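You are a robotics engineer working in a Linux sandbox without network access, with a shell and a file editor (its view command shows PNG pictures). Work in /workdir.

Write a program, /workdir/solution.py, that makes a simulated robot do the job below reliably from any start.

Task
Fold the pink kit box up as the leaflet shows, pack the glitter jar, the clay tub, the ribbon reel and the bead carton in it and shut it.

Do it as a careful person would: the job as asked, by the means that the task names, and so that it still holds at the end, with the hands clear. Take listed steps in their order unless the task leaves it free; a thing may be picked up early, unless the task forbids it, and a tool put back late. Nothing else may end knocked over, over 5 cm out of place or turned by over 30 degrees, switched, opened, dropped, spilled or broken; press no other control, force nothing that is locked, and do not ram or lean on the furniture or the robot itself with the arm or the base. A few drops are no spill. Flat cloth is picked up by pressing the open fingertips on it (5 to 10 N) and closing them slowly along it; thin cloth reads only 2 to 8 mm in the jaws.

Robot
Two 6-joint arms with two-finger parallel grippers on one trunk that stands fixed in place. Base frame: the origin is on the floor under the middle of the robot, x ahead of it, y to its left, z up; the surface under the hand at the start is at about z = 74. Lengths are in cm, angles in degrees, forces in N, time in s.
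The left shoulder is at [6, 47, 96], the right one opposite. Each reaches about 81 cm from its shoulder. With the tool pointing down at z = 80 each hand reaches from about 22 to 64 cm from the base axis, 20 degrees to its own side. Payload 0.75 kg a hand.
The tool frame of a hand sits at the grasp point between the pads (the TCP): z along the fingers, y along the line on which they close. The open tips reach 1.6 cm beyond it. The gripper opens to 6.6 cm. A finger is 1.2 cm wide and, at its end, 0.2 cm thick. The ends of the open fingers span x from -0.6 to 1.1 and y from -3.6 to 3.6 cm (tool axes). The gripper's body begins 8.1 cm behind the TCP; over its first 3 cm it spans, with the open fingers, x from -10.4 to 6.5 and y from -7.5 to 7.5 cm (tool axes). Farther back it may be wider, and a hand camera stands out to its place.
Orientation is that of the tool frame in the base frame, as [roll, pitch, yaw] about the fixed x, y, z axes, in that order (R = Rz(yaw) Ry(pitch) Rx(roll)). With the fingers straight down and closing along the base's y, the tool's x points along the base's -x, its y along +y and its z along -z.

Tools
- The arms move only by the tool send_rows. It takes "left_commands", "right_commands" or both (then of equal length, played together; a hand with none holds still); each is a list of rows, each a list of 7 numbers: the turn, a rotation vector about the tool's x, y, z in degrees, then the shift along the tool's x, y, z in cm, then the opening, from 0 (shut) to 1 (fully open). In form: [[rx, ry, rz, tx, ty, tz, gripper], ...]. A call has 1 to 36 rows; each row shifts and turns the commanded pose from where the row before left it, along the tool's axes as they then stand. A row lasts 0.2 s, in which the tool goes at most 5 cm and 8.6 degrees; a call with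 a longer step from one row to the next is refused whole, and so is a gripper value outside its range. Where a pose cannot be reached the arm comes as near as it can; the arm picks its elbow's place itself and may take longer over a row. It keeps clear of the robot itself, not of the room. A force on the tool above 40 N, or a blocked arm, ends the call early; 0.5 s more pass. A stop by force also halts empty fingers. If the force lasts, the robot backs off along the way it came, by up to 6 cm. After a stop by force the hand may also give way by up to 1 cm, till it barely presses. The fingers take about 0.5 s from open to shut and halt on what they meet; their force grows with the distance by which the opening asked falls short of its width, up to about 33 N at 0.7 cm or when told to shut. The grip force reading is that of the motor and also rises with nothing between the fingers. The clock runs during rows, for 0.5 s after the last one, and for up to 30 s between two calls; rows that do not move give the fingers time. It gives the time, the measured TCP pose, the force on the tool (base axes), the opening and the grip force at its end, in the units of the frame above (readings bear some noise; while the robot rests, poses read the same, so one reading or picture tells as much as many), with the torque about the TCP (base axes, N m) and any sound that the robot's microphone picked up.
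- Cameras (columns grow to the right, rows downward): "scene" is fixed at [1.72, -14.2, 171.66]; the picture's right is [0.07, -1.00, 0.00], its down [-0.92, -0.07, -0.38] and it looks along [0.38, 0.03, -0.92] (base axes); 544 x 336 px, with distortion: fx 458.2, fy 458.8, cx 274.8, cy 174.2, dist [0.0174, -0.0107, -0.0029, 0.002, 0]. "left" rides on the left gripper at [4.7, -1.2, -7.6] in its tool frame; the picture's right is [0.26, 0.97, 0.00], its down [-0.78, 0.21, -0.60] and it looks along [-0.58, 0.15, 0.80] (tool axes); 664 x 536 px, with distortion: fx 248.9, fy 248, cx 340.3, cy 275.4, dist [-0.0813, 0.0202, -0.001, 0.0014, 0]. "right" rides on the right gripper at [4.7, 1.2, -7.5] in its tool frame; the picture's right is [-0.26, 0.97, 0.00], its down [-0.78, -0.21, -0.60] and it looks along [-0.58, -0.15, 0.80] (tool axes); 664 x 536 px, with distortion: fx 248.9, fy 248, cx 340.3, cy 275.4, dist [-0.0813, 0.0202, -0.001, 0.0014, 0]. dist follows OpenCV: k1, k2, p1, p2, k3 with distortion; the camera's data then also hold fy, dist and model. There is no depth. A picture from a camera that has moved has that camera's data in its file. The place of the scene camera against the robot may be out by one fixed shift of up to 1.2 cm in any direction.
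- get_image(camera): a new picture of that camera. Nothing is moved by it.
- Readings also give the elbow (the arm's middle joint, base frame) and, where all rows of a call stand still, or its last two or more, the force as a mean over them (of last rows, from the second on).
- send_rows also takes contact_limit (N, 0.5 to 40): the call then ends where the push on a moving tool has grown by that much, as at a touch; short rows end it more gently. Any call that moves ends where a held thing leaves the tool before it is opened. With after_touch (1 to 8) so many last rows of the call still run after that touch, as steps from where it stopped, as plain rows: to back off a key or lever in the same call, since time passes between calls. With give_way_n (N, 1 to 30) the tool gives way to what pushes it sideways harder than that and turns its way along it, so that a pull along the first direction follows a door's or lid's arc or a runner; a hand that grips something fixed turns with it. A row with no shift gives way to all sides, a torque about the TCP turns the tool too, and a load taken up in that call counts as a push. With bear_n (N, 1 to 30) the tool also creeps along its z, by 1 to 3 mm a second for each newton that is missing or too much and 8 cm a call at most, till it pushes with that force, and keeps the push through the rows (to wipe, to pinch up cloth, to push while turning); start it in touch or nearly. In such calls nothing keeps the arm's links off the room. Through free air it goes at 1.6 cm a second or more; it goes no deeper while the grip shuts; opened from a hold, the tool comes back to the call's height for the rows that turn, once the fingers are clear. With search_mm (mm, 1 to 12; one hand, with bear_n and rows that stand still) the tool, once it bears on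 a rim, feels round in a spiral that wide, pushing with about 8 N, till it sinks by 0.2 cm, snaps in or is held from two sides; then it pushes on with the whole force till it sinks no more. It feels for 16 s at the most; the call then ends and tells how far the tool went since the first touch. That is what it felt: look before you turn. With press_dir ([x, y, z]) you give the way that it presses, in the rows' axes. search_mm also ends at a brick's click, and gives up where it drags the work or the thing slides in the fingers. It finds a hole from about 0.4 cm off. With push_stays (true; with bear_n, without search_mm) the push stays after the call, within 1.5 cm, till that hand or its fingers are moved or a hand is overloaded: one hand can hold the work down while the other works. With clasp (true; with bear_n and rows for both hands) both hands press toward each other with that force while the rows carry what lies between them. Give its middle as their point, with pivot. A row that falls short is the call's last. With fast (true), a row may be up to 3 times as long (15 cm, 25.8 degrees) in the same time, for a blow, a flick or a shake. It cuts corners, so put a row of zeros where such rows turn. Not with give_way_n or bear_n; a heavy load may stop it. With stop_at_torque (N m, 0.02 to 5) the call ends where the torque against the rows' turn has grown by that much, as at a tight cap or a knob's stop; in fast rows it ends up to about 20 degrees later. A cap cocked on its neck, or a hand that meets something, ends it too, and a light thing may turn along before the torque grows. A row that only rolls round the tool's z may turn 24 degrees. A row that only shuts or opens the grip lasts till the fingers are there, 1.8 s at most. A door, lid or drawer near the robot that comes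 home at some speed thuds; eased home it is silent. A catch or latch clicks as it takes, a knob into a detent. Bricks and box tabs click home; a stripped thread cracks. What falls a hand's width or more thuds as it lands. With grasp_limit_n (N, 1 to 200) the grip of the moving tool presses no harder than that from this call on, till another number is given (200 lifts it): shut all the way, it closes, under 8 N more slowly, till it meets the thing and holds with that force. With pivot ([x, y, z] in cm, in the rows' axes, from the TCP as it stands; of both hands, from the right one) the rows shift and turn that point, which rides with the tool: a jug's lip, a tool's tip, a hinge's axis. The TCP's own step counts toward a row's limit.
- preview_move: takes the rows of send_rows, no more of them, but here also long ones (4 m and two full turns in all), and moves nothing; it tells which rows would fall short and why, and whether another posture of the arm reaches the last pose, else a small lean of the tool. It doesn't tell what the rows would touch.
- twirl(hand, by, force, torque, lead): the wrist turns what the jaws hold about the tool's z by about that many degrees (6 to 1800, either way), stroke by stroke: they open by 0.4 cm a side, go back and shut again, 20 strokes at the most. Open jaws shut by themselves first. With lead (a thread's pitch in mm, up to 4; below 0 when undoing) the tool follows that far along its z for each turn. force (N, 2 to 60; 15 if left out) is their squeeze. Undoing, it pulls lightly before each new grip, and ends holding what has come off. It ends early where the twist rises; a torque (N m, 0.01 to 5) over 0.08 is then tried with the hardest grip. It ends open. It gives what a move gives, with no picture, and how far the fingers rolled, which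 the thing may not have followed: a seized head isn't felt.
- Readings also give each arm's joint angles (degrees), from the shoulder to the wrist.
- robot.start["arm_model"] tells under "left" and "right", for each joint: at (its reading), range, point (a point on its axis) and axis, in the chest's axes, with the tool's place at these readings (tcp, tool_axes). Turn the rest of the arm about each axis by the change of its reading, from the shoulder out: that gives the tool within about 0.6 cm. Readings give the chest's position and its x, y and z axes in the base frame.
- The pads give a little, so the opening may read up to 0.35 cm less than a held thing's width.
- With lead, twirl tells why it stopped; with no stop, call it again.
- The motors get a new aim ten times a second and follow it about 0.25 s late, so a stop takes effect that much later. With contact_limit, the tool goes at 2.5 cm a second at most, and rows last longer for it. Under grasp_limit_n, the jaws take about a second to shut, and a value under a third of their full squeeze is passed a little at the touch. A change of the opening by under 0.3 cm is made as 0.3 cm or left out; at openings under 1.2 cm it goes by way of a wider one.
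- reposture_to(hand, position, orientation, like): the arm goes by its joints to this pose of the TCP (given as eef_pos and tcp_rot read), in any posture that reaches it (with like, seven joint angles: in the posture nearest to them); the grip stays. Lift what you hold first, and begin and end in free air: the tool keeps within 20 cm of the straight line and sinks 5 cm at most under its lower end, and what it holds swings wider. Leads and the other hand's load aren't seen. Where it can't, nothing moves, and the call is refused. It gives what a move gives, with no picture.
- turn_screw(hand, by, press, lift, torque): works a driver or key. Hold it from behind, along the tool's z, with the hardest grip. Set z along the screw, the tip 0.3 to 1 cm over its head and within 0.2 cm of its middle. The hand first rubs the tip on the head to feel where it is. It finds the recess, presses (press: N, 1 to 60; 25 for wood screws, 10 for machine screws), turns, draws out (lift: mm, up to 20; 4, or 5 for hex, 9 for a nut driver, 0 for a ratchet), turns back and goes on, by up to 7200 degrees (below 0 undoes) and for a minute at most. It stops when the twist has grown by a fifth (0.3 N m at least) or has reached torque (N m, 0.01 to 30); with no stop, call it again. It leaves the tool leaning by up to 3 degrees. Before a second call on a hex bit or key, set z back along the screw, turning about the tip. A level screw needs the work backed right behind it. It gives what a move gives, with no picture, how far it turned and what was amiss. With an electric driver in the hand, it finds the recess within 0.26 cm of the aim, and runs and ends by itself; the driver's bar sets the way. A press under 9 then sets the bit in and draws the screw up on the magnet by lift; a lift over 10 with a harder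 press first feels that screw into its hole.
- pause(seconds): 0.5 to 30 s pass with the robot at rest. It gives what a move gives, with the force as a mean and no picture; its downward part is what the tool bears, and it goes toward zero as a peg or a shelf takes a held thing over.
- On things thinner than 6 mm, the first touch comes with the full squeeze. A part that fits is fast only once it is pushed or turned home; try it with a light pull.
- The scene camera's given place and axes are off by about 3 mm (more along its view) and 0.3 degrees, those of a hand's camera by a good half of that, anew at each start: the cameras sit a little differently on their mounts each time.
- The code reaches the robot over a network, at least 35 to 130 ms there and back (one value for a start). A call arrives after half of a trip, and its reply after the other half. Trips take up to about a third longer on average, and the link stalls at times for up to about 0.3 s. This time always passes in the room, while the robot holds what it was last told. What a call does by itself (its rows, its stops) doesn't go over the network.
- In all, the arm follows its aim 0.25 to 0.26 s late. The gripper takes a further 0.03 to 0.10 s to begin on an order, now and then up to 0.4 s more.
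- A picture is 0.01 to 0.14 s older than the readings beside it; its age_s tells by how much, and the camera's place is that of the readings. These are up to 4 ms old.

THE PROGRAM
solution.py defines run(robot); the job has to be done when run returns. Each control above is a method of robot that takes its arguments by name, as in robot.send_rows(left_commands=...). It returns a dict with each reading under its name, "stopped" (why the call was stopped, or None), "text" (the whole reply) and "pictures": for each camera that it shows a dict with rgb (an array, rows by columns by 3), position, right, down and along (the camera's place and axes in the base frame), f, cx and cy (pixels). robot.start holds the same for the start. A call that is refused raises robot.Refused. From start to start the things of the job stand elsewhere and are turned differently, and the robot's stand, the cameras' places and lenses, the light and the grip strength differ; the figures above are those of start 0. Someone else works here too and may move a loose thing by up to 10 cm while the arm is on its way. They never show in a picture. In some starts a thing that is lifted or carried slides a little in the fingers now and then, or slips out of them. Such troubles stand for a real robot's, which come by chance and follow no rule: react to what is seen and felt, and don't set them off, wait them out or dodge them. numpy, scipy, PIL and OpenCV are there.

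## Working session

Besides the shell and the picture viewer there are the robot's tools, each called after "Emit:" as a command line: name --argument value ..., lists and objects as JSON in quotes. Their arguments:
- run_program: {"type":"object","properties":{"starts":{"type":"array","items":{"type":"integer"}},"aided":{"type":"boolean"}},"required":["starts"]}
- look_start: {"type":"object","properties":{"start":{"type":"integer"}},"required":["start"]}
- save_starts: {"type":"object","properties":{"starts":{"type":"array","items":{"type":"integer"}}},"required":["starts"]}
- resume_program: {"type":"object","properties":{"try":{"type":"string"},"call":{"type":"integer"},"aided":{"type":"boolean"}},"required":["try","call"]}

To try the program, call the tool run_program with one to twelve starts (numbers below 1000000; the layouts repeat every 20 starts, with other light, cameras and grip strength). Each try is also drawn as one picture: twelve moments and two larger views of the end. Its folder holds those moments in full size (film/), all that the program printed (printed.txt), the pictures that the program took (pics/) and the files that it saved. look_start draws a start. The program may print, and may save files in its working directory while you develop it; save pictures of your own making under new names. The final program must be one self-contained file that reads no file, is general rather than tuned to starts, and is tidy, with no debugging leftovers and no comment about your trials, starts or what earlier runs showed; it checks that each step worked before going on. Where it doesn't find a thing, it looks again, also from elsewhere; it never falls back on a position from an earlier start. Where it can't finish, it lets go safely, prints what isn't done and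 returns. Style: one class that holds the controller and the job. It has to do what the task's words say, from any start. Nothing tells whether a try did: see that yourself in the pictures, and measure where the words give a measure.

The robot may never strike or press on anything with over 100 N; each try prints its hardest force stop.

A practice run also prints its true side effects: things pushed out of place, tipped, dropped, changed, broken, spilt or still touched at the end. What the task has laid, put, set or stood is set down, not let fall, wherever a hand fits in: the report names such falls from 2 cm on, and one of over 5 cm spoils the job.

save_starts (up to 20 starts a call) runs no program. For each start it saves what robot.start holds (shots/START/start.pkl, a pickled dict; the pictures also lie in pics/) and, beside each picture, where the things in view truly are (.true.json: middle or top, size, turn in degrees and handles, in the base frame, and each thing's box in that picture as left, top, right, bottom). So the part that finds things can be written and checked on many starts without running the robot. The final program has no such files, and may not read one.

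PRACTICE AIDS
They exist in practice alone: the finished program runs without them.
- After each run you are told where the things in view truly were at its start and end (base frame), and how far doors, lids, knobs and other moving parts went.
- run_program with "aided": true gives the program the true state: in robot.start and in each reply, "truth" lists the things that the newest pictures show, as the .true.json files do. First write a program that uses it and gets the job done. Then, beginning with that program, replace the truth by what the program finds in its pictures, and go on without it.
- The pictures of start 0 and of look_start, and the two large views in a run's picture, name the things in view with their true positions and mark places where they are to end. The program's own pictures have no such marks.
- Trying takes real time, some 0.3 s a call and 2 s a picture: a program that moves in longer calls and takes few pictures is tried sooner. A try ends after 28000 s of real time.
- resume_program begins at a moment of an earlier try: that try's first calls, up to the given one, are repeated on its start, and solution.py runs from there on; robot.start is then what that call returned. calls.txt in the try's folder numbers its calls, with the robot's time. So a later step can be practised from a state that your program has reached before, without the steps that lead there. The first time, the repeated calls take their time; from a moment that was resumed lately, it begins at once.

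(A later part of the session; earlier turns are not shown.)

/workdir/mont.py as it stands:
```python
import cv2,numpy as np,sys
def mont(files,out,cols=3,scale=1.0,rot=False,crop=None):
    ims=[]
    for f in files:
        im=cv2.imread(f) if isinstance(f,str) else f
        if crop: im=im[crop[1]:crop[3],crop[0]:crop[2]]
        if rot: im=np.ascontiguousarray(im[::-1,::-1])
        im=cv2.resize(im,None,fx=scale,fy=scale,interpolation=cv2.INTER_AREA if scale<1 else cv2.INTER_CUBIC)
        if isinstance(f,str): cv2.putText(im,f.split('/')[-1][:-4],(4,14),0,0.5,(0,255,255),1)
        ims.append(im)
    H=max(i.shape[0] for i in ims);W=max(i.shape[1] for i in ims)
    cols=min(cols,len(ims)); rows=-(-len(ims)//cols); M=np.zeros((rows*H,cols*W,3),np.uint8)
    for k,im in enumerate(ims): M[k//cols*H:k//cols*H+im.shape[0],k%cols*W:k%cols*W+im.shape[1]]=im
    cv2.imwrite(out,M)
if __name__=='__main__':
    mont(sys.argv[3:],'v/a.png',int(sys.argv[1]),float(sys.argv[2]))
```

```bash
cd /workdir; grep -v ANG runs/003_start4/printed.txt | cut -c1-120 | head -50; ls runs/003_start4/pics | grep png | tr '\n' ' '; cat > geo.py <<'E'
import numpy as np,cv2,pickle
from scipy.spatial.transform import Rotation as Rot
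def cam(p):
    K=np.array([[p['f'],0,p['cx']],[0,p['fy'],p['cy']],[0,0,1]]); R=np.c_[p['right'],p['down'],p['along']]
    U,_,V=np.linalg.svd(R); return K,np.array(p['dist'],float),U@V,np.array(p['position'],float)
def proj(p,P,R=None,t=None):
    K,D,R0,t0=cam(p); R=R0 if R is None else R; t=t0 if t is None else t
    X=(np.array(P,float).reshape(-1,3)-t)@R; x=X[:,:2]/X[:,2:]; r2=(x**2).sum(1)
    k1,k2,p1,p2,k3=D; f=1+k1*r2+k2*r2**2+k3*r2**3
    u=x[:,0]*f+2*p1*x[:,0]*x[:,1]+p2*(r2+2*x[:,0]**2); v=x[:,1]*f+p1*(r2+2*x[:,1]**2)+2*p2*x[:,0]*x[:,1]
    return np.c_[u*K[0,0]+K[0,2],v*K[1,1]+K[1,2]]
def rect(p,o,B,xr,yr,s,z=0.3,R=None,t=None):
    # image: columns = -y, rows = -x
    ys=np.arange(yr[1],yr[0],-1/s); xs=np.arange(xr[1],xr[0],-1/s); Y,X=np.meshgrid(ys,xs)
    P=np.c_[X.ravel(),Y.ravel(),np.full(X.size,z)]@B.T+o
    uv=proj(p,P,R,t).astype(np.float32)
    return cv2.remap(p['rgb'],uv[:,0].reshape(X.shape),uv[:,1].reshape(X.shape),cv2.INTER_CUBIC)[:,:,::-1].copy()
E
python3 -c "
from geo import *; from mont import mont
L=pickle.load(open('runs/003_start4/log.pkl','rb'))
o=np.array([35.5,-13.9,74]);B=np.eye(3)
mont([rect(l[2],o,B,(-16,16),(-33,20),11) for l in L[:12]],'v/a.png',3)
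"
```

```text
 left at [ 25.08  34.98 100.06] err [ 0.08 -0.02  0.06] [-0.1  0.2 -0.1] F [3.8, -2.5, 1.3] w 6.61  2.2 
 right at [ 24.91 -44.81 100.13] err [-0.09  0.19  0.13] [ 0.7  0.3 -0.1] F [2.3, 0.2, 2.2] w 6.61  5.4 
 right at [28.52 -1.88 82.15] err [0.02 0.02 0.15] [ 0.2 -0.6  0.1] F [-2.9, -5.9, 1.3] w 6.61  9.3 
 right at [37.28 -2.17 82.05] err [-3.22 -0.27  0.05] [-0.3 -0.1 -0.4] F [-6.5, -7.7, 2.1] w 6.61  10.6 ['right hand out
 right at [ 40.37 -15.68  80.75] err [-0.13  0.22 -1.25] [-0.1  1.1  0. ] F [7.1, 5.5, -2.2] w 6.61  12.4 
 right at [ 28.71 -15.92  81.44] err [ 0.21 -0.02 -0.56] [0.1 0.4 0.9] F [5.3, 4.0, -2.7] w 6.61  13.9 
 right at [ 28.57 -27.43  81.54] err [ 0.07  0.47 -0.46] [0.7 0.5 0.2] F [3.6, 2.7, -2.0] w 6.61  15.4 
 right at [ 40.14 -27.62  81.91] err [-0.36  0.28 -0.09] [ 1.1 -0.1  0.2] F [-4.8, -1.9, 1.9] w 6.61  16.9 
 right at [ 40.4  -39.48  80.87] err [-0.1   0.42 -1.13] [1.2 1.  0.1] F [5.0, 0.5, -2.9] w 6.61  18.4 
 right at [ 28.51 -39.44  81.37] err [ 0.01  0.46 -0.63] [1.2 0.4 0.5] F [3.5, 0.2, -2.2] w 6.61  19.9 
 right at [ 35.49 -21.19  95.92] err [-0.01 -0.29 -0.08] [ 0.8 -0.2  0.4] F [-3.5, -3.7, -0.9] w 6.61  22.3 
 right at [ 35.48 -20.79  95.55] err [-0.02  0.11 -0.45] [0.3 0.8 0.3] F [4.2, 3.5, -0.3] w 6.61  24.2 
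 right at [ 35.4  -13.89  79.31] err [-0.1   0.01  0.31] [ 0.5 -0.  -0. ] F [-2.6, -2.5, 1.1] w 0.0  26.3 
step right at [ 35.51 -13.73  79.16] err [-0.19  0.17  0.16] [ 0.6 -0.1  0.2] F [-2.7, -3.9, 1.7] w 0.0  27.1 
step right at [ 35.67 -13.65  79.19] err [-0.23  0.25  0.19] [ 0.7 -0.2  0.3] F [-2.2, -3.7, 1.3] w 0.0  27.9 
step right at [ 35.86 -13.57  79.16] err [-0.24  0.33  0.16] [ 0.8 -0.2  0.3] F [-3.2, -3.3, 1.5] w 0.0  28.7 
step right at [ 36.14 -13.59  79.22] err [-0.16  0.31  0.22] [ 0.8 -0.3  0.3] F [-3.0, -3.5, 0.9] w 0.0  29.5 
step right at [ 36.14 -13.59  79.22] err [0.04 0.31 0.22] [ 0.8 -0.3  0.3] F [0.9, 0.4, 0.5] w 0.0  30.3 
step right at [ 36.09 -13.63  79.14] err [0.19 0.27 0.14] [ 0.8 -0.2  0.2] F [1.6, 1.6, 0.8] w 0.0  31.1 
step right at [ 35.75 -13.62  78.94] err [ 0.05  0.28 -0.06] [ 0.7 -0.1  0.3] F [2.0, 1.9, 0.4] w 0.0  31.8 
step right at [ 35.63 -13.57  78.91] err [ 0.13  0.33 -0.09] [ 0.7 -0.1  0.2] F [2.0, 1.9, 1.2] w 0.0  32.6 
step right at [ 35.37 -13.63  78.76] err [ 0.07  0.27 -0.24] [0.5 0.1 0.2] F [2.5, 3.1, -0.4] w 0.0  33.4 
step right at [ 35.17 -13.65  78.59] err [ 0.07  0.25 -0.41] [0.4 0.1 0.2] F [3.9, 4.2, -1.0] w 0.0  34.2 
step right at [ 35.16 -13.65  78.59] err [-0.14  0.25 -0.41] [0.4 0.1 0.2] F [0.8, 0.3, -0.9] w 0.0  35.0 
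step right at [ 35.21 -13.69  78.6 ] err [-0.29  0.21 -0.4 ] [0.4 0.1 0.3] F [-0.5, -0.5, -0.9] w 0.0  35.7 
step right at [ 35.24 -13.65  78.71] err [-0.26  0.05 -0.29] [0.4 0.1 0.3] F [-1.5, -2.2, -0.3] w 0.0  36.5 
step right at [ 35.37 -13.44  78.87] err [-0.13  0.06 -0.13] [0.6 0.  0.1] F [-2.4, -2.3, 0.5] w 0.0  37.3 
step right at [ 35.38 -13.24  78.98] err [-0.12  0.06 -0.02] [ 0.7 -0.2  0.2] F [-3.3, -4.6, 0.8] w 0.0  38.1 
step right at [ 35.47 -13.01  79.07] err [-0.03  0.09  0.07] [ 0.9 -0.3  0.2] F [-3.7, -3.7, 0.9] w 0.0  38.9 
step right at [ 35.48 -13.    79.07] err [-0.02  0.3   0.07] [ 0.9 -0.3  0.2] F [-0.4, -0.2, -0.1] w 0.0  39.6 
step right at [ 35.48 -13.01  79.07] err [-0.02  0.49  0.07] [ 0.9 -0.3  0.2] F [0.8, 1.5, 1.1] w 0.0  40.4 
step right at [ 35.36 -13.32  78.83] err [-0.14  0.38 -0.17] [0.6 0.  0.2] F [2.9, 1.4, 0.0] w 0.0  41.2 
step right at [ 35.28 -13.61  78.65] err [-0.22  0.29 -0.35] [0.4 0.2 0.2] F [2.3, 3.2, -2.0] w 0.0  42.0 
step right at [ 35.32 -13.75  78.6 ] err [-0.18  0.35 -0.4 ] [0.3 0.2 0.3] F [3.1, 3.6, -1.2] w 0.0  42.8 
step right at [ 35.32 -14.02  78.45] err [-0.18  0.28 -0.55] [0.1 0.4 0.3] F [3.7, 4.5, -2.8] w 0.0  43.5 
step right at [ 35.33 -14.06  78.43] err [-0.17  0.04 -0.57] [0.1 0.4 0.3] F [0.1, 0.3, -2.6] w 0.0  44.3 
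step right at [ 35.36 -13.94  78.52] err [-0.14 -0.04 -0.48] [0.2 0.3 0.2] F [-1.0, -2.6, -1.1] w 0.0  45.1 
step right at [ 35.32 -13.98  78.55] err [-0.18 -0.08 -0.65] [0.1 0.4 0.2] F [-0.2, -0.3, -3.1] w 0.0  45.9 
step right at [ 35.31 -13.98  78.6 ] err [-0.19 -0.08 -0.8 ] [-0.   0.5  0.2] F [-0.3, -1.4, -2.7] w 0.0  46.7 
step right at [ 35.23 -14.05  78.63] err [-0.27 -0.15 -0.97] [-0.2  0.7  0.2] F [0.1, -0.1, -2.9] w 0.0  47.5 
step right at [ 35.24 -14.03  78.79] err [-0.26 -0.13 -1.01] [-0.1  0.7  0.2] F [1.1, 1.6, -2.5] w 0.0  48.2 
step right at [ 35.24 -14.03  78.82] err [-0.26 -0.13 -0.78] [-0.1  0.7  0.2] F [1.9, 1.5, -1.7] w 0.0  49.1 
step right at [ 35.27 -13.99  78.83] err [-0.23 -0.09 -0.57] [-0.1  0.6  0.2] F [1.5, 1.3, -1.6] w 0.0  49.9 
step right at [ 35.29 -13.84  78.84] err [-0.21  0.06 -0.36] [0.2 0.4 0.2] F [-0.5, -0.6, -0.2] w 0.0  50.6 
step right at [ 35.37 -13.79  78.87] err [-0.13  0.11 -0.13] [0.4 0.2 0.2] F [-1.1, -1.6, 1.2] w 0.0  51.4 
step right at [ 35.47 -13.66  78.86] err [-0.03  0.24  0.06] [ 0.7 -0.1  0.2] F [-0.6, -0.8, 1.6] w 0.0  52.2 
step right at [ 35.51 -13.57  78.86] err [0.01 0.33 0.26] [ 0.9 -0.3  0.2] F [-1.1, -0.1, 1.8] w 0.0  53.0 
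step right at [ 35.5  -13.58  78.86] err [0.   0.32 0.06] [ 0.9 -0.3  0.2] F [0.5, 0.3, 0.4] w 0.0  53.8 
step right at [ 35.48 -13.6   78.85] err [-0.02  0.3  -0.15] [ 0.8 -0.2  0.2] F [0.3, 1.0, -0.7] w 0.0  54.5 
down right at [ 35.46 -13.64  78.82] err [-0.04  0.26  0.12] [ 0.8 -0.2  0.2] F [2.3, 1.3, 1.2] w 0.0  55.3 
000_left.png 000_right.png 000_scene.png 004_scene.png 006_right.png 009_right.png 011_right.png 013_right.png 015_right.png 018_right.png 020_right.png 022_right.png 025_right.png 027_right.png 029_right.png 092_right.png 
```

View /workdir/v/a.png

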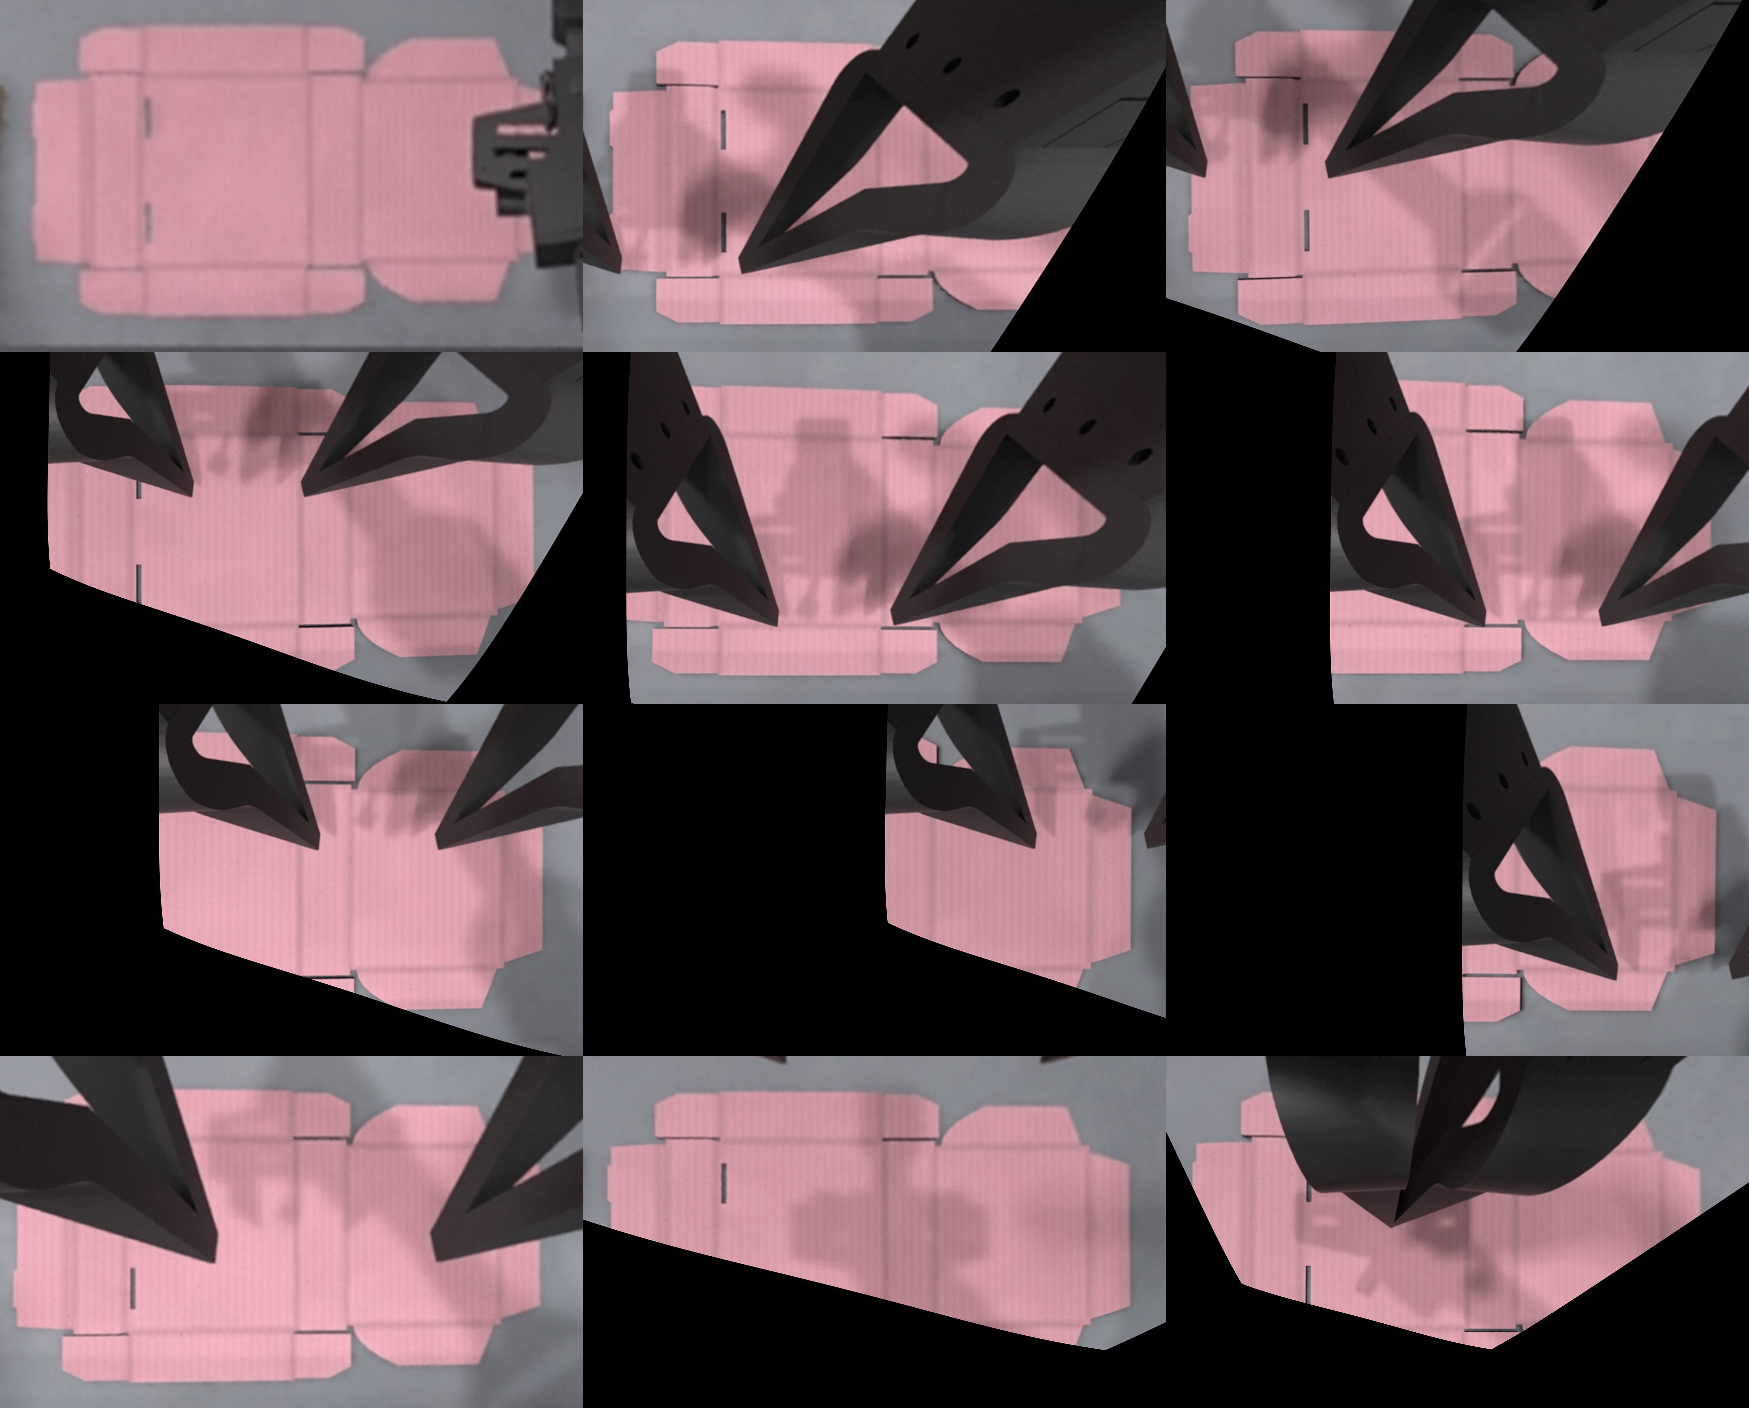

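```bash
cd /workdir; cat >> geo.py <<'E'
from scipy.optimize import least_squares
from scipy.ndimage import map_coordinates
HALF=[(0,17.25),(3.1,17.25),(3.1,17.5),(6.5,17.5),(6.5,17.25),(8.2,17.25),(8.2,12.85),(8.5,12.85),(8.5,12.2),None,(8.85,13.0),(12.0,13.0),(13.0,11.2),(13.0,7.35),(13.15,7.35),(13.15,-7.35),(13.0,-7.35),(13.0,-10.6),(11.9,-12.35),(8.85,-12.35),None,(8.2,-12.5),(10.0,-13.3),(11.7,-16.5),(11.7,-24.8),(8.2,-26.1),(8.2,-26.5),(7.6,-26.5),(6.6,-30.1),(0,-30.1)]
def segs(H=HALF):
    S=[]
    for a,b in zip(H[:-1],H[1:]):
        if a and b: S.append((a,b)); S.append(((-b[0],b[1]),(-a[0],a[1])))
    return np.array(S,float)
def pinkness(rgb):
    f=cv2.GaussianBlur(rgb.astype(np.float32),(0,0),0.7)
    return (f[...,0]-f[...,1]),f.sum(2)/3
def fit(p,o,B,S,R=None,t=None,ranges=(25,14,8,4,3,3),z=0.3):
    K,D,R0,t0=cam(p); R=R0 if R is None else R; t=t0 if t is None else t
    pk,lum=pinkness(p['rgb']); P=[];T=[]
    for a,b in S:
        L=np.linalg.norm(b-a)
        if L<1.2: continue
        for s in np.linspace(0.3/L,1-0.3/L,int(L/0.3)): P.append([*(a+s*(b-a)),z]);T.append([*((b-a)/L),0])
    P=np.array(P)@B.T+o;T=np.array(T)@B.T; N=np.cross([0,0,1],T)
    for rg in ranges:
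        Q=P.copy(); Q[((t-P)*N).sum(1)>0,2]-=z
        uv=proj(p,Q,R,t); d=proj(p,Q+.01*T,R,t)-uv; d/=np.linalg.norm(d,axis=1)[:,None]; n=np.c_[-d[:,1],d[:,0]]
        n*=np.sign((n*(proj(p,Q+.01*N,R,t)-uv)).sum(1))[:,None]
        ss=np.arange(-rg-3,rg+3.01,.5); G=uv[:,None]+ss[None,:,None]*n[:,None]
        a=map_coordinates(pk,[G[...,1],G[...,0]],order=1,cval=np.nan); l=map_coordinates(lum,[G[...,1],G[...,0]],order=1,cval=np.nan)
        g=np.nan_to_num(a[:,4:-8]-a[:,8:-4])*(l[:,12:]>70)*(a[:,12:]<15); k=g.argmax(1); i=np.arange(len(k))
        X=(Q-t)@R
        ok=(g[i,k]>14)&(k>0)&(k<g.shape[1]-1)&(X[:,2]>0)&(np.hypot(X[:,0],X[:,1])<1.9*X[:,2])
        k=np.clip(k,1,g.shape[1]-2); gm,g0,gp=g[i,k-1],g[i,k],g[i,k+1]
        s=ss[6:-6][k]+.25*(gm-gp)/np.minimum(gm-2*g0+gp,-1e-6)
        m=(uv+s[:,None]*n)[ok]
        def res(x): return ((proj(p,Q[ok],R@Rot.from_rotvec(x[:3]).as_matrix(),t+x[3:])-m)*n[ok]).sum(1)
        r=least_squares(lambda x:np.r_[res(x),x[:3]*10,x[3:]*.5],np.zeros(6),loss='cauchy',f_scale=max(.5,rg/6))
        R=R@Rot.from_rotvec(r.x[:3]).as_matrix(); t=t+r.x[3:]
    return R,t,ok.sum(),np.median(abs(res(np.zeros(6))))
E
cat > t1.py <<'E'
from geo import *; from mont import mont
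np.set_printoptions(precision=2,suppress=True,linewidth=200)
L=pickle.load(open('runs/003_start4/log.pkl','rb'))
o=np.array([35.5,-13.9,74]);B=np.eye(3); S=segs(); ims=[]
for l in L[1:12]:
    p=l[2]; R,t,n,e=fit(p,o,B,S); K,D,R0,t0=cam(p)
    tcp=np.array(l[3]['right_eef_pos']); 
    print(n,round(e,2),t-t0,np.degrees(Rot.from_matrix(R@R0.T).as_rotvec()),'tcp err',t+R@R0.T@(tcp-t0)-tcp,l[3]['right_joint angles'])
    im=rect(p,o,B,(-15,15),(-32,19),34,R=R,t=t).astype(np.float32); im[im.mean(2)<75]=np.nan; ims.append(im)
M=np.nan_to_num(np.nanmedian(ims,0)).astype(np.uint8)
cv2.imwrite('v/mosaic.png',M)
for a,b in S: cv2.line(M,(int((19-a[1])*34*16),int((15-a[0])*34*16)),(int((19-b[1])*34*16),int((15-b[0])*34*16)),(255,0,0),1,cv2.LINE_AA,4) if a[0]+b[0]>0 else None
cv2.imwrite('v/a.png',M)
E
python3 t1.py 2>/dev/null
```

```text
240 0.23 [-0.    0.2  -0.06] [-1.01 -1.01 -0.03] tcp err [ 0.15  0.05 -0.02] [55.3, 50.0, 0.0, 60.7, 21.3, 85.1, 50.3]
242 0.37 [ 0.09  0.19 -0.51] [-1.83 -0.09 -0.65] tcp err [ 0.09 -0.11 -0.46] [48.1, 70.2, 0.0, 20.9, 20.2, 106.3, 51.2]
174 0.36 [-0.38  0.02 -0.09] [-1.63 -1.64 -0.5 ] tcp err [-0.14 -0.24 -0.03] [35.7, 49.1, 0.0, 65.9, 15.6, 88.2, 31.9]
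266 0.33 [-0.25  0.08 -0.21] [-1.09 -1.25  0.5 ] tcp err [-0.04 -0.08 -0.17] [44.4, 32.5, 0.0, 96.4, 19.3, 72.3, 34.2]
213 0.34 [1.14 0.15 0.66] [-0.76  2.8   0.09] tcp err [0.7  0.04 0.65] [31.5, 22.4, 0.0, 115.2, 15.5, 66.6, 21.7]
153 0.36 [-1.21  0.36  0.12] [-1.73 -2.84  0.24] tcp err [-0.76  0.1   0.21] [23.9, 35.9, 0.0, 88.7, 11.5, 79.9, 19.0]
95 0.16 [-0.16 -0.24 -0.11] [-0.25  0.22  0.39] tcp err [-0.19 -0.28 -0.11] [9.3, 33.0, 0.0, 97.2, 5.5, 77.1, 6.4]
149 0.44 [ 0.63 -0.26  0.11] [-0.43  1.42  1.21] tcp err [ 0.43 -0.31  0.1 ] [13.0, 16.6, 0.0, 126.2, 7.4, 63.7, 7.3]
345 0.3 [ 0.02  0.49 -0.1 ] [-1.93 -0.42  0.06] tcp err [ 0.08  0.19 -0.05] [33.7, 22.8, 0.0, 81.8, 14.9, 97.3, 32.1]
265 0.22 [0.33 0.36 0.1 ] [-0.81  0.04 -0.4 ] tcp err [0.32 0.23 0.11] [47.3, 3.0, 0.0, 108.3, -13.4, 58.3, 53.1]
80 0.32 [-0.27  0.23 -0.08] [-1.02 -1.35  0.17] tcp err [-0.09  0.11  0.05] [48.3, 32.0, 0.0, 97.3, 0.4, 50.3, 47.9]
```

View /workdir/v/a.png

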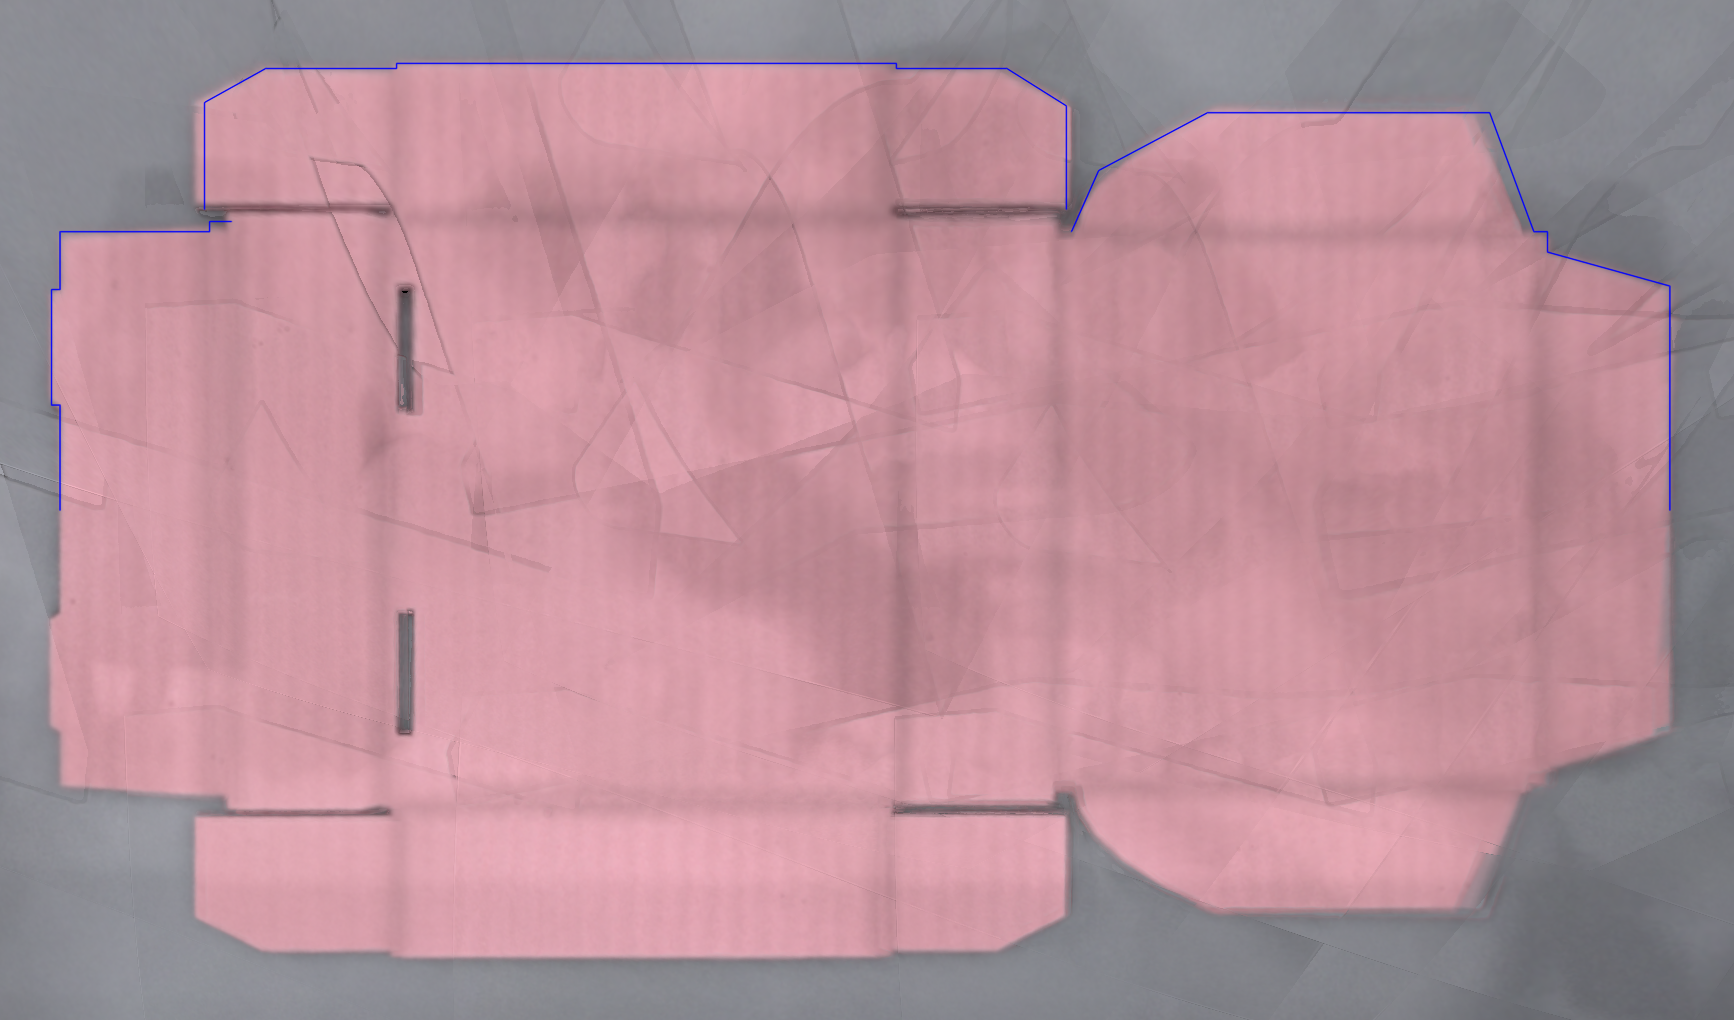

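```bash
cd /workdir; cat > t2.py <<'E'
from geo import *; import geo
np.set_printoptions(precision=2,suppress=True,linewidth=200)
L=pickle.load(open('runs/003_start4/log.pkl','rb'))
o=np.array([35.5,-13.9,74]);B=np.eye(3)
names='iw tab t0 t1 ix0 ix1 fe fe1 fe2 ex be be1 be2 w0 w1x w1y w2x w2y w3y wx w4y w5y f0 f1 fl'.split()
x0=np.array([17.25,17.5,3.15,6.45,8.15,8.45,13.25,12.0,11.3,13.0,-12.4,11.9,-10.5,-12.65,9.5,-13.2,10.7,-14.5,-16.5,11.75,-24.2,-25.8,7.7,6.5,-30.1])
def half(x):
    d=dict(zip(names,x)); g=type('o',(),d)
    return [(0,g.iw),(g.t0,g.iw),None,(g.t0,g.tab),(g.t1,g.tab),None,(g.t1,g.iw),(g.ix0,g.iw),(g.ix1,12.85),None,(8.95,g.fe),(g.fe1,g.fe),(g.ex,g.fe2),(g.ex,7.4),None,(13.16,7.4),(13.16,-7.4),None,(g.ex,-7.4),(g.ex,g.be2),(g.be1,g.be),(8.95,g.be),None,(8.2,g.w0),(g.w1x,g.w1y),(g.w2x,g.w2y),(g.wx,g.w3y),(g.wx,g.w4y),(8.2,g.w5y),None,(g.f0,-26.5),(g.f1,g.fl),(0,g.fl)]
def samples(S,n=8,z=.3):
    s=np.linspace(.12,.88,n)[None,:,None]; P=S[:,:1]+s*(S[:,1:]-S[:,:1]); T=(S[:,1:]-S[:,:1])+0*s; T/=np.linalg.norm(T,axis=2,keepdims=True)
    return np.c_[P.reshape(-1,2),np.full(P.size//2,z)]+o,np.c_[T.reshape(-1,2),np.zeros(P.size//2)]
pics=[l[2] for l in L[1:12]]; poses=[fit(p,o,B,segs(half(x0)))[:2] for p in pics]; x=x0.copy()
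for it in range(3):
    P,T=samples(segs(half(x))); N=np.cross([0,0,1],T); obs=[]
    for p,(R,t) in zip(pics,poses):
        pk,lum=pinkness(p['rgb']); dz=np.outer(((t-P)*N).sum(1)>0,[0,0,-.3]); Q=P+dz; rg=5
        uv=proj(p,Q,R,t); d=proj(p,Q+.01*T,R,t)-uv; d/=np.linalg.norm(d,axis=1)[:,None]; n=np.c_[-d[:,1],d[:,0]]
        n*=np.sign((n*(proj(p,Q+.01*N,R,t)-uv)).sum(1))[:,None]
        ss=np.arange(-rg-3,rg+3.01,.5); G=uv[:,None]+ss[None,:,None]*n[:,None]
        a=map_coordinates(pk,[G[...,1],G[...,0]],order=1,cval=np.nan); l=map_coordinates(lum,[G[...,1],G[...,0]],order=1,cval=np.nan)
        g=np.nan_to_num(a[:,4:-8]-a[:,8:-4])*(l[:,12:]>70)*(a[:,12:]<15); k=g.argmax(1); i=np.arange(len(k)); X=(Q-t)@R
        ok=(g[i,k]>14)&(k>0)&(k<g.shape[1]-1)&(X[:,2]>0)&(np.hypot(X[:,0],X[:,1])<1.9*X[:,2])
        k=np.clip(k,1,g.shape[1]-2); gm,g0,gp=g[i,k-1],g[i,k],g[i,k+1]
        s=ss[6:-6][k]+.25*(gm-gp)/np.minimum(gm-2*g0+gp,-1e-6)
        obs.append((ok,(uv+s[:,None]*n)[ok],n[ok],dz))
    def res(v):
        P,_=samples(segs(half(v[:len(x)]))); out=[(v[:len(x)]-x0)*2,[(v[0]-17.25)*50]]
        for j,(p,(R,t),(ok,m,n,dz)) in enumerate(zip(pics,poses,obs)):
            w=v[len(x)+6*j:][:6]; out.append(((proj(p,(P+dz)[ok],R@Rot.from_rotvec(w[:3]).as_matrix(),t+w[3:])-m)*n).sum(1))
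        return np.concatenate(out)
    r=least_squares(res,np.r_[x,np.zeros(6*len(pics))],loss='soft_l1',f_scale=.3); x=r.x[:len(x)]
    poses=[(R@Rot.from_rotvec(r.x[len(x)+6*j:][:3]).as_matrix(),t+r.x[len(x)+6*j+3:][:3]) for j,(R,t) in enumerate(poses)]
    print(np.median(abs(r.fun)),dict(zip(names,np.round(x,2).tolist())))
print([None if v is None else tuple(np.round(v,2).tolist()) for v in half(x)])
ims=[]
for l,(R,t) in zip(L[1:12],poses):
    p=l[2];K,D,R0,t0=cam(p); tcp=np.array(l[3]['right_eef_pos'])
    print(t-t0,np.degrees(Rot.from_matrix(R@R0.T).as_rotvec()),'tcp err',t+R@R0.T@(tcp-t0)-tcp,l[3]['right_joint angles'])
    im=rect(p,o,B,(-15,15),(-32,19),34,R=R,t=t).astype(np.float32); im[im.mean(2)<75]=np.nan; ims.append(im)
M=np.nan_to_num(np.nanmedian(ims,0)); r=M.mean(2)
prof=r[300:720].mean(0); from scipy.signal import find_peaks; from scipy.ndimage import gaussian_filter1d as gf
pr=gf(prof,3)-gf(prof,25); print('y creases',19-find_peaks(-pr,height=1.5)[0]/34)
for a,b in((420,880),(1200,1450)):
    prof=r[:,a:b].mean(1); pr=gf(prof,3)-gf(prof,25); print('x creases',15-find_peaks(-pr,height=1.5)[0]/34)
for a,b in((70,190),):
    prof=r[a:b].mean(0); pr=gf(prof,3)-gf(prof,25); print('ear creases',19-find_peaks(-pr,height=1.5)[0]/34)
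pk=M[...,2]-M[...,1]
print('slot y',19-np.where(pk[630:710,350:450].mean(0)<25)[0][[0,-1]]/34-350/34,'x',15-np.where(pk[580:760,402:408].mean(1)<25)[0][[0,-1]]/34-580/34)
E
python3 t2.py 2>/dev/null
```

```text
0.12842437764904602 {'iw': 17.25, 'tab': 17.56, 't0': 3.15, 't1': 6.45, 'ix0': 8.1, 'ix1': 8.39, 'fe': 13.31, 'fe1': 11.97, 'fe2': 11.3, 'ex': 12.96, 'be': -12.53, 'be1': 11.96, 'be2': -10.53, 'w0': -12.72, 'w1x': 9.56, 'w1y': -13.29, 'w2x': 10.68, 'w2y': -14.57, 'w3y': -16.78, 'wx': 11.91, 'w4y': -24.34, 'w5y': -25.8, 'f0': 7.72, 'f1': 6.58, 'fl': -30.12}
0.11905208758548423 {'iw': 17.25, 'tab': 17.56, 't0': 3.15, 't1': 6.45, 'ix0': 8.1, 'ix1': 8.38, 'fe': 13.31, 'fe1': 11.97, 'fe2': 11.29, 'ex': 12.97, 'be': -12.53, 'be1': 11.96, 'be2': -10.52, 'w0': -12.71, 'w1x': 9.57, 'w1y': -13.29, 'w2x': 10.67, 'w2y': -14.55, 'w3y': -16.78, 'wx': 11.91, 'w4y': -24.34, 'w5y': -25.8, 'f0': 7.72, 'f1': 6.58, 'fl': -30.12}
0.11752077923805601 {'iw': 17.25, 'tab': 17.56, 't0': 3.15, 't1': 6.45, 'ix0': 8.1, 'ix1': 8.38, 'fe': 13.31, 'fe1': 11.97, 'fe2': 11.29, 'ex': 12.97, 'be': -12.53, 'be1': 11.96, 'be2': -10.52, 'w0': -12.72, 'w1x': 9.57, 'w1y': -13.29, 'w2x': 10.66, 'w2y': -14.54, 'w3y': -16.78, 'wx': 11.9, 'w4y': -24.34, 'w5y': -25.8, 'f0': 7.72, 'f1': 6.58, 'fl': -30.12}
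[(0.0, 17.25), (3.15, 17.25), None, (3.15, 17.56), (6.45, 17.56), None, (6.45, 17.25), (8.1, 17.25), (8.38, 12.85), None, (8.95, 13.31), (11.97, 13.31), (12.97, 11.29), (12.97, 7.4), None, (13.16, 7.4), (13.16, -7.4), None, (12.97, -7.4), (12.97, -10.52), (11.96, -12.53), (8.95, -12.53), None, (8.2, -12.72), (9.57, -13.29), (10.66, -14.54), (11.9, -16.78), (11.9, -24.34), (8.2, -25.8), None, (7.72, -26.5), (6.58, -30.12), (0.0, -30.12)]
[ 0.03  0.19 -0.02] [-0.94 -0.9  -0.03] tcp err [0.17 0.04 0.02] [55.3, 50.0, 0.0, 60.7, 21.3, 85.1, 50.3]
[ 0.08  0.25 -0.53] [-1.98 -0.13 -0.62] tcp err [ 0.08 -0.07 -0.48] [48.1, 70.2, 0.0, 20.9, 20.2, 106.3, 51.2]
[ 0.13  0.24 -0.07] [-1.71 -0.26 -0.17] tcp err [ 0.17 -0.03 -0.02] [35.7, 49.1, 0.0, 65.9, 15.6, 88.2, 31.9]
[0.08 0.18 0.03] [-1.21 -0.42  0.35] tcp err [ 0.15 -0.    0.06] [44.4, 32.5, 0.0, 96.4, 19.3, 72.3, 34.2]
[ 0.01  0.09 -0.01] [-1.23 -0.11  0.49] tcp err [ 0.03 -0.09  0.02] [31.5, 22.4, 0.0, 115.2, 15.5, 66.6, 21.7]
[-0.13  0.09  0.02] [-1.49 -0.19  0.28] tcp err [-0.1  -0.14  0.06] [23.9, 35.9, 0.0, 88.7, 11.5, 79.9, 19.0]
[0.09 0.34 0.02] [-2.05  0.56  0.26] tcp err [0.01 0.02 0.06] [9.3, 33.0, 0.0, 97.2, 5.5, 77.1, 6.4]
[-0.07  0.23  0.04] [-1.63 -0.08  0.69] tcp err [-0.04 -0.01  0.07] [13.0, 16.6, 0.0, 126.2, 7.4, 63.7, 7.3]
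[ 0.09  0.09 -0.08] [-1.47 -0.3  -0.12] tcp err [ 0.13 -0.14 -0.05] [33.7, 22.8, 0.0, 81.8, 14.9, 97.3, 32.1]
[0.04 0.21 0.07] [-0.66 -0.42 -0.25] tcp err [0.08 0.11 0.13] [47.3, 3.0, 0.0, 108.3, -13.4, 58.3, 53.1]
[0.06 0.29 0.07] [-1.02 -0.46  0.15] tcp err [0.12 0.17 0.13] [48.3, 32.0, 0.0, 97.3, 0.4, 50.3, 47.9]
y creases [ 17.68  15.    12.97  12.24  10.44   7.85   7.12   4.82   4.06   1.71   0.94   0.21  -2.12  -2.85  -3.62  -5.88  -7.56  -9.26 -10.   -12.15 -13.88 -16.18 -16.91 -20.   -20.76 -21.5  -22.29 -23.06
 -26.32 -30.32]
x creases [ 13.38   8.65   6.06   0.62  -1.44  -8.65 -11.32 -13.32]
x creases [ 12.12   8.12   0.53  -5.38  -8.21 -12.06]
ear creases [ 13.47   9.62   7.38   4.59   3.82   3.06   0.    -0.79  -1.53  -7.24  -8.94 -12.76 -20.   -25.26]
slot y [7.26 6.91] x [-2.94 -6.56]
```

```bash
cd /workdir; python3 -c "
from mont import *
mont([f'shots/{i}/pics/000_right.png' for i in (18,12,3,7,19,10)],'v/a.png',3,0.8,True)"
```

```text
(no output)
```

View /workdir/v/a.png

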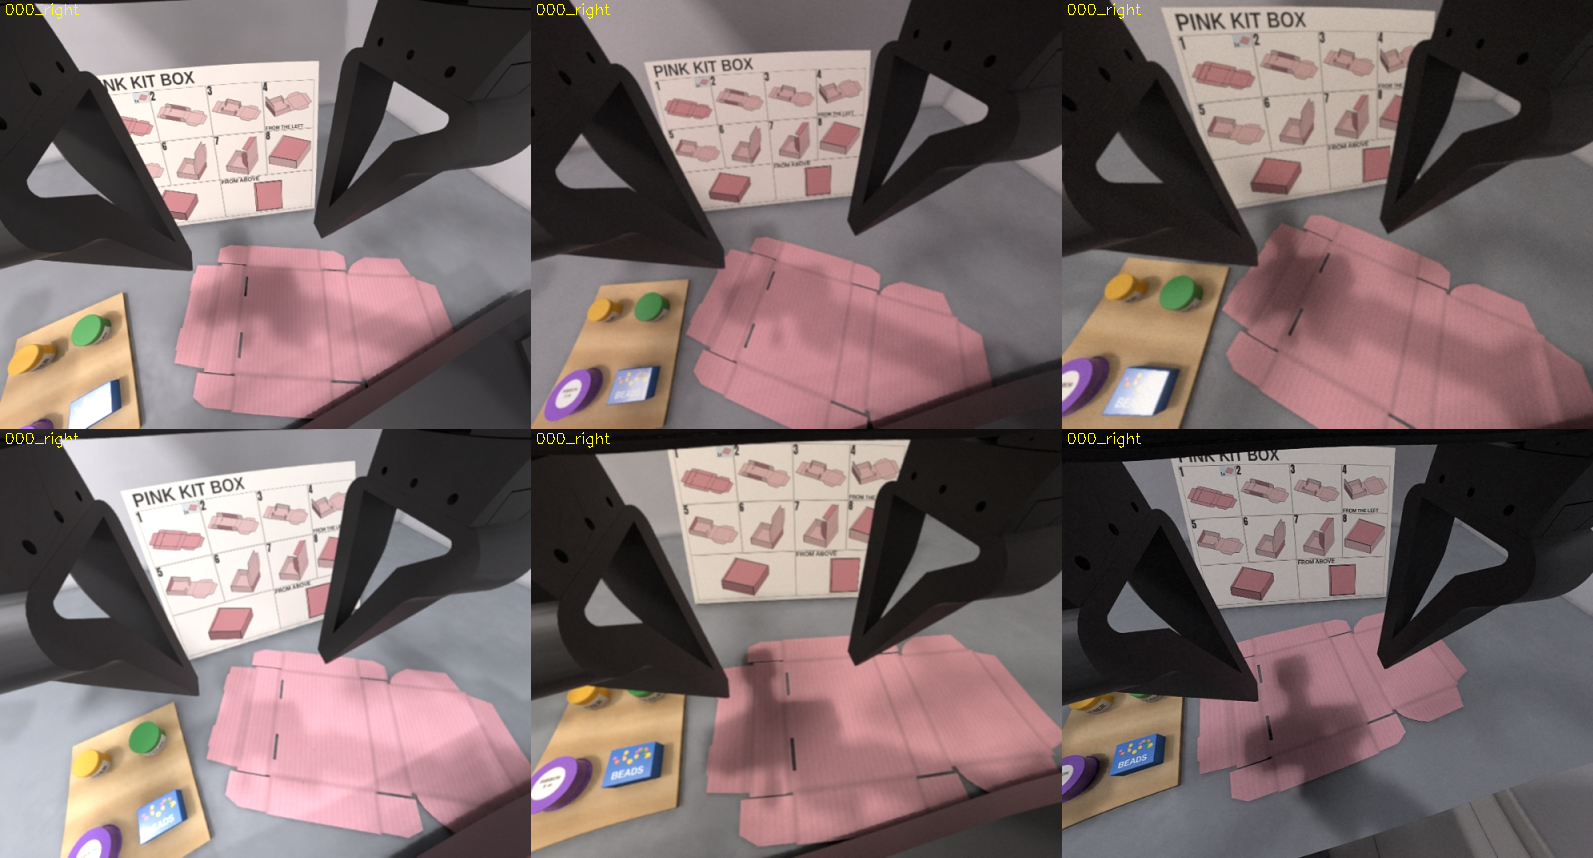

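```bash
cd /workdir; python3 -c "
from geo import *; from mont import mont
ims=[]
for i in range(20):
    p=pickle.load(open(f'shots/{i}/start.pkl','rb'))['pictures']['scene']
    im=rect(p,np.array([0,0,74]),np.eye(3),(10,70),(-55,32),4.6,z=0)
    for x in (20,30,40,50,60): cv2.line(im,(0,int((70-x)*4.6)),(400,int((70-x)*4.6)),(0,200,0),1)
    for y in (-40,-20,0,20): cv2.line(im,(int((32-y)*4.6),0),(int((32-y)*4.6),400),(0,200,0),1)
    cv2.putText(im,str(i),(5,20),0,.7,(0,255,255),2); ims.append(im)
mont(ims,'v/a.png',4)"
```

```text
(no output)
```

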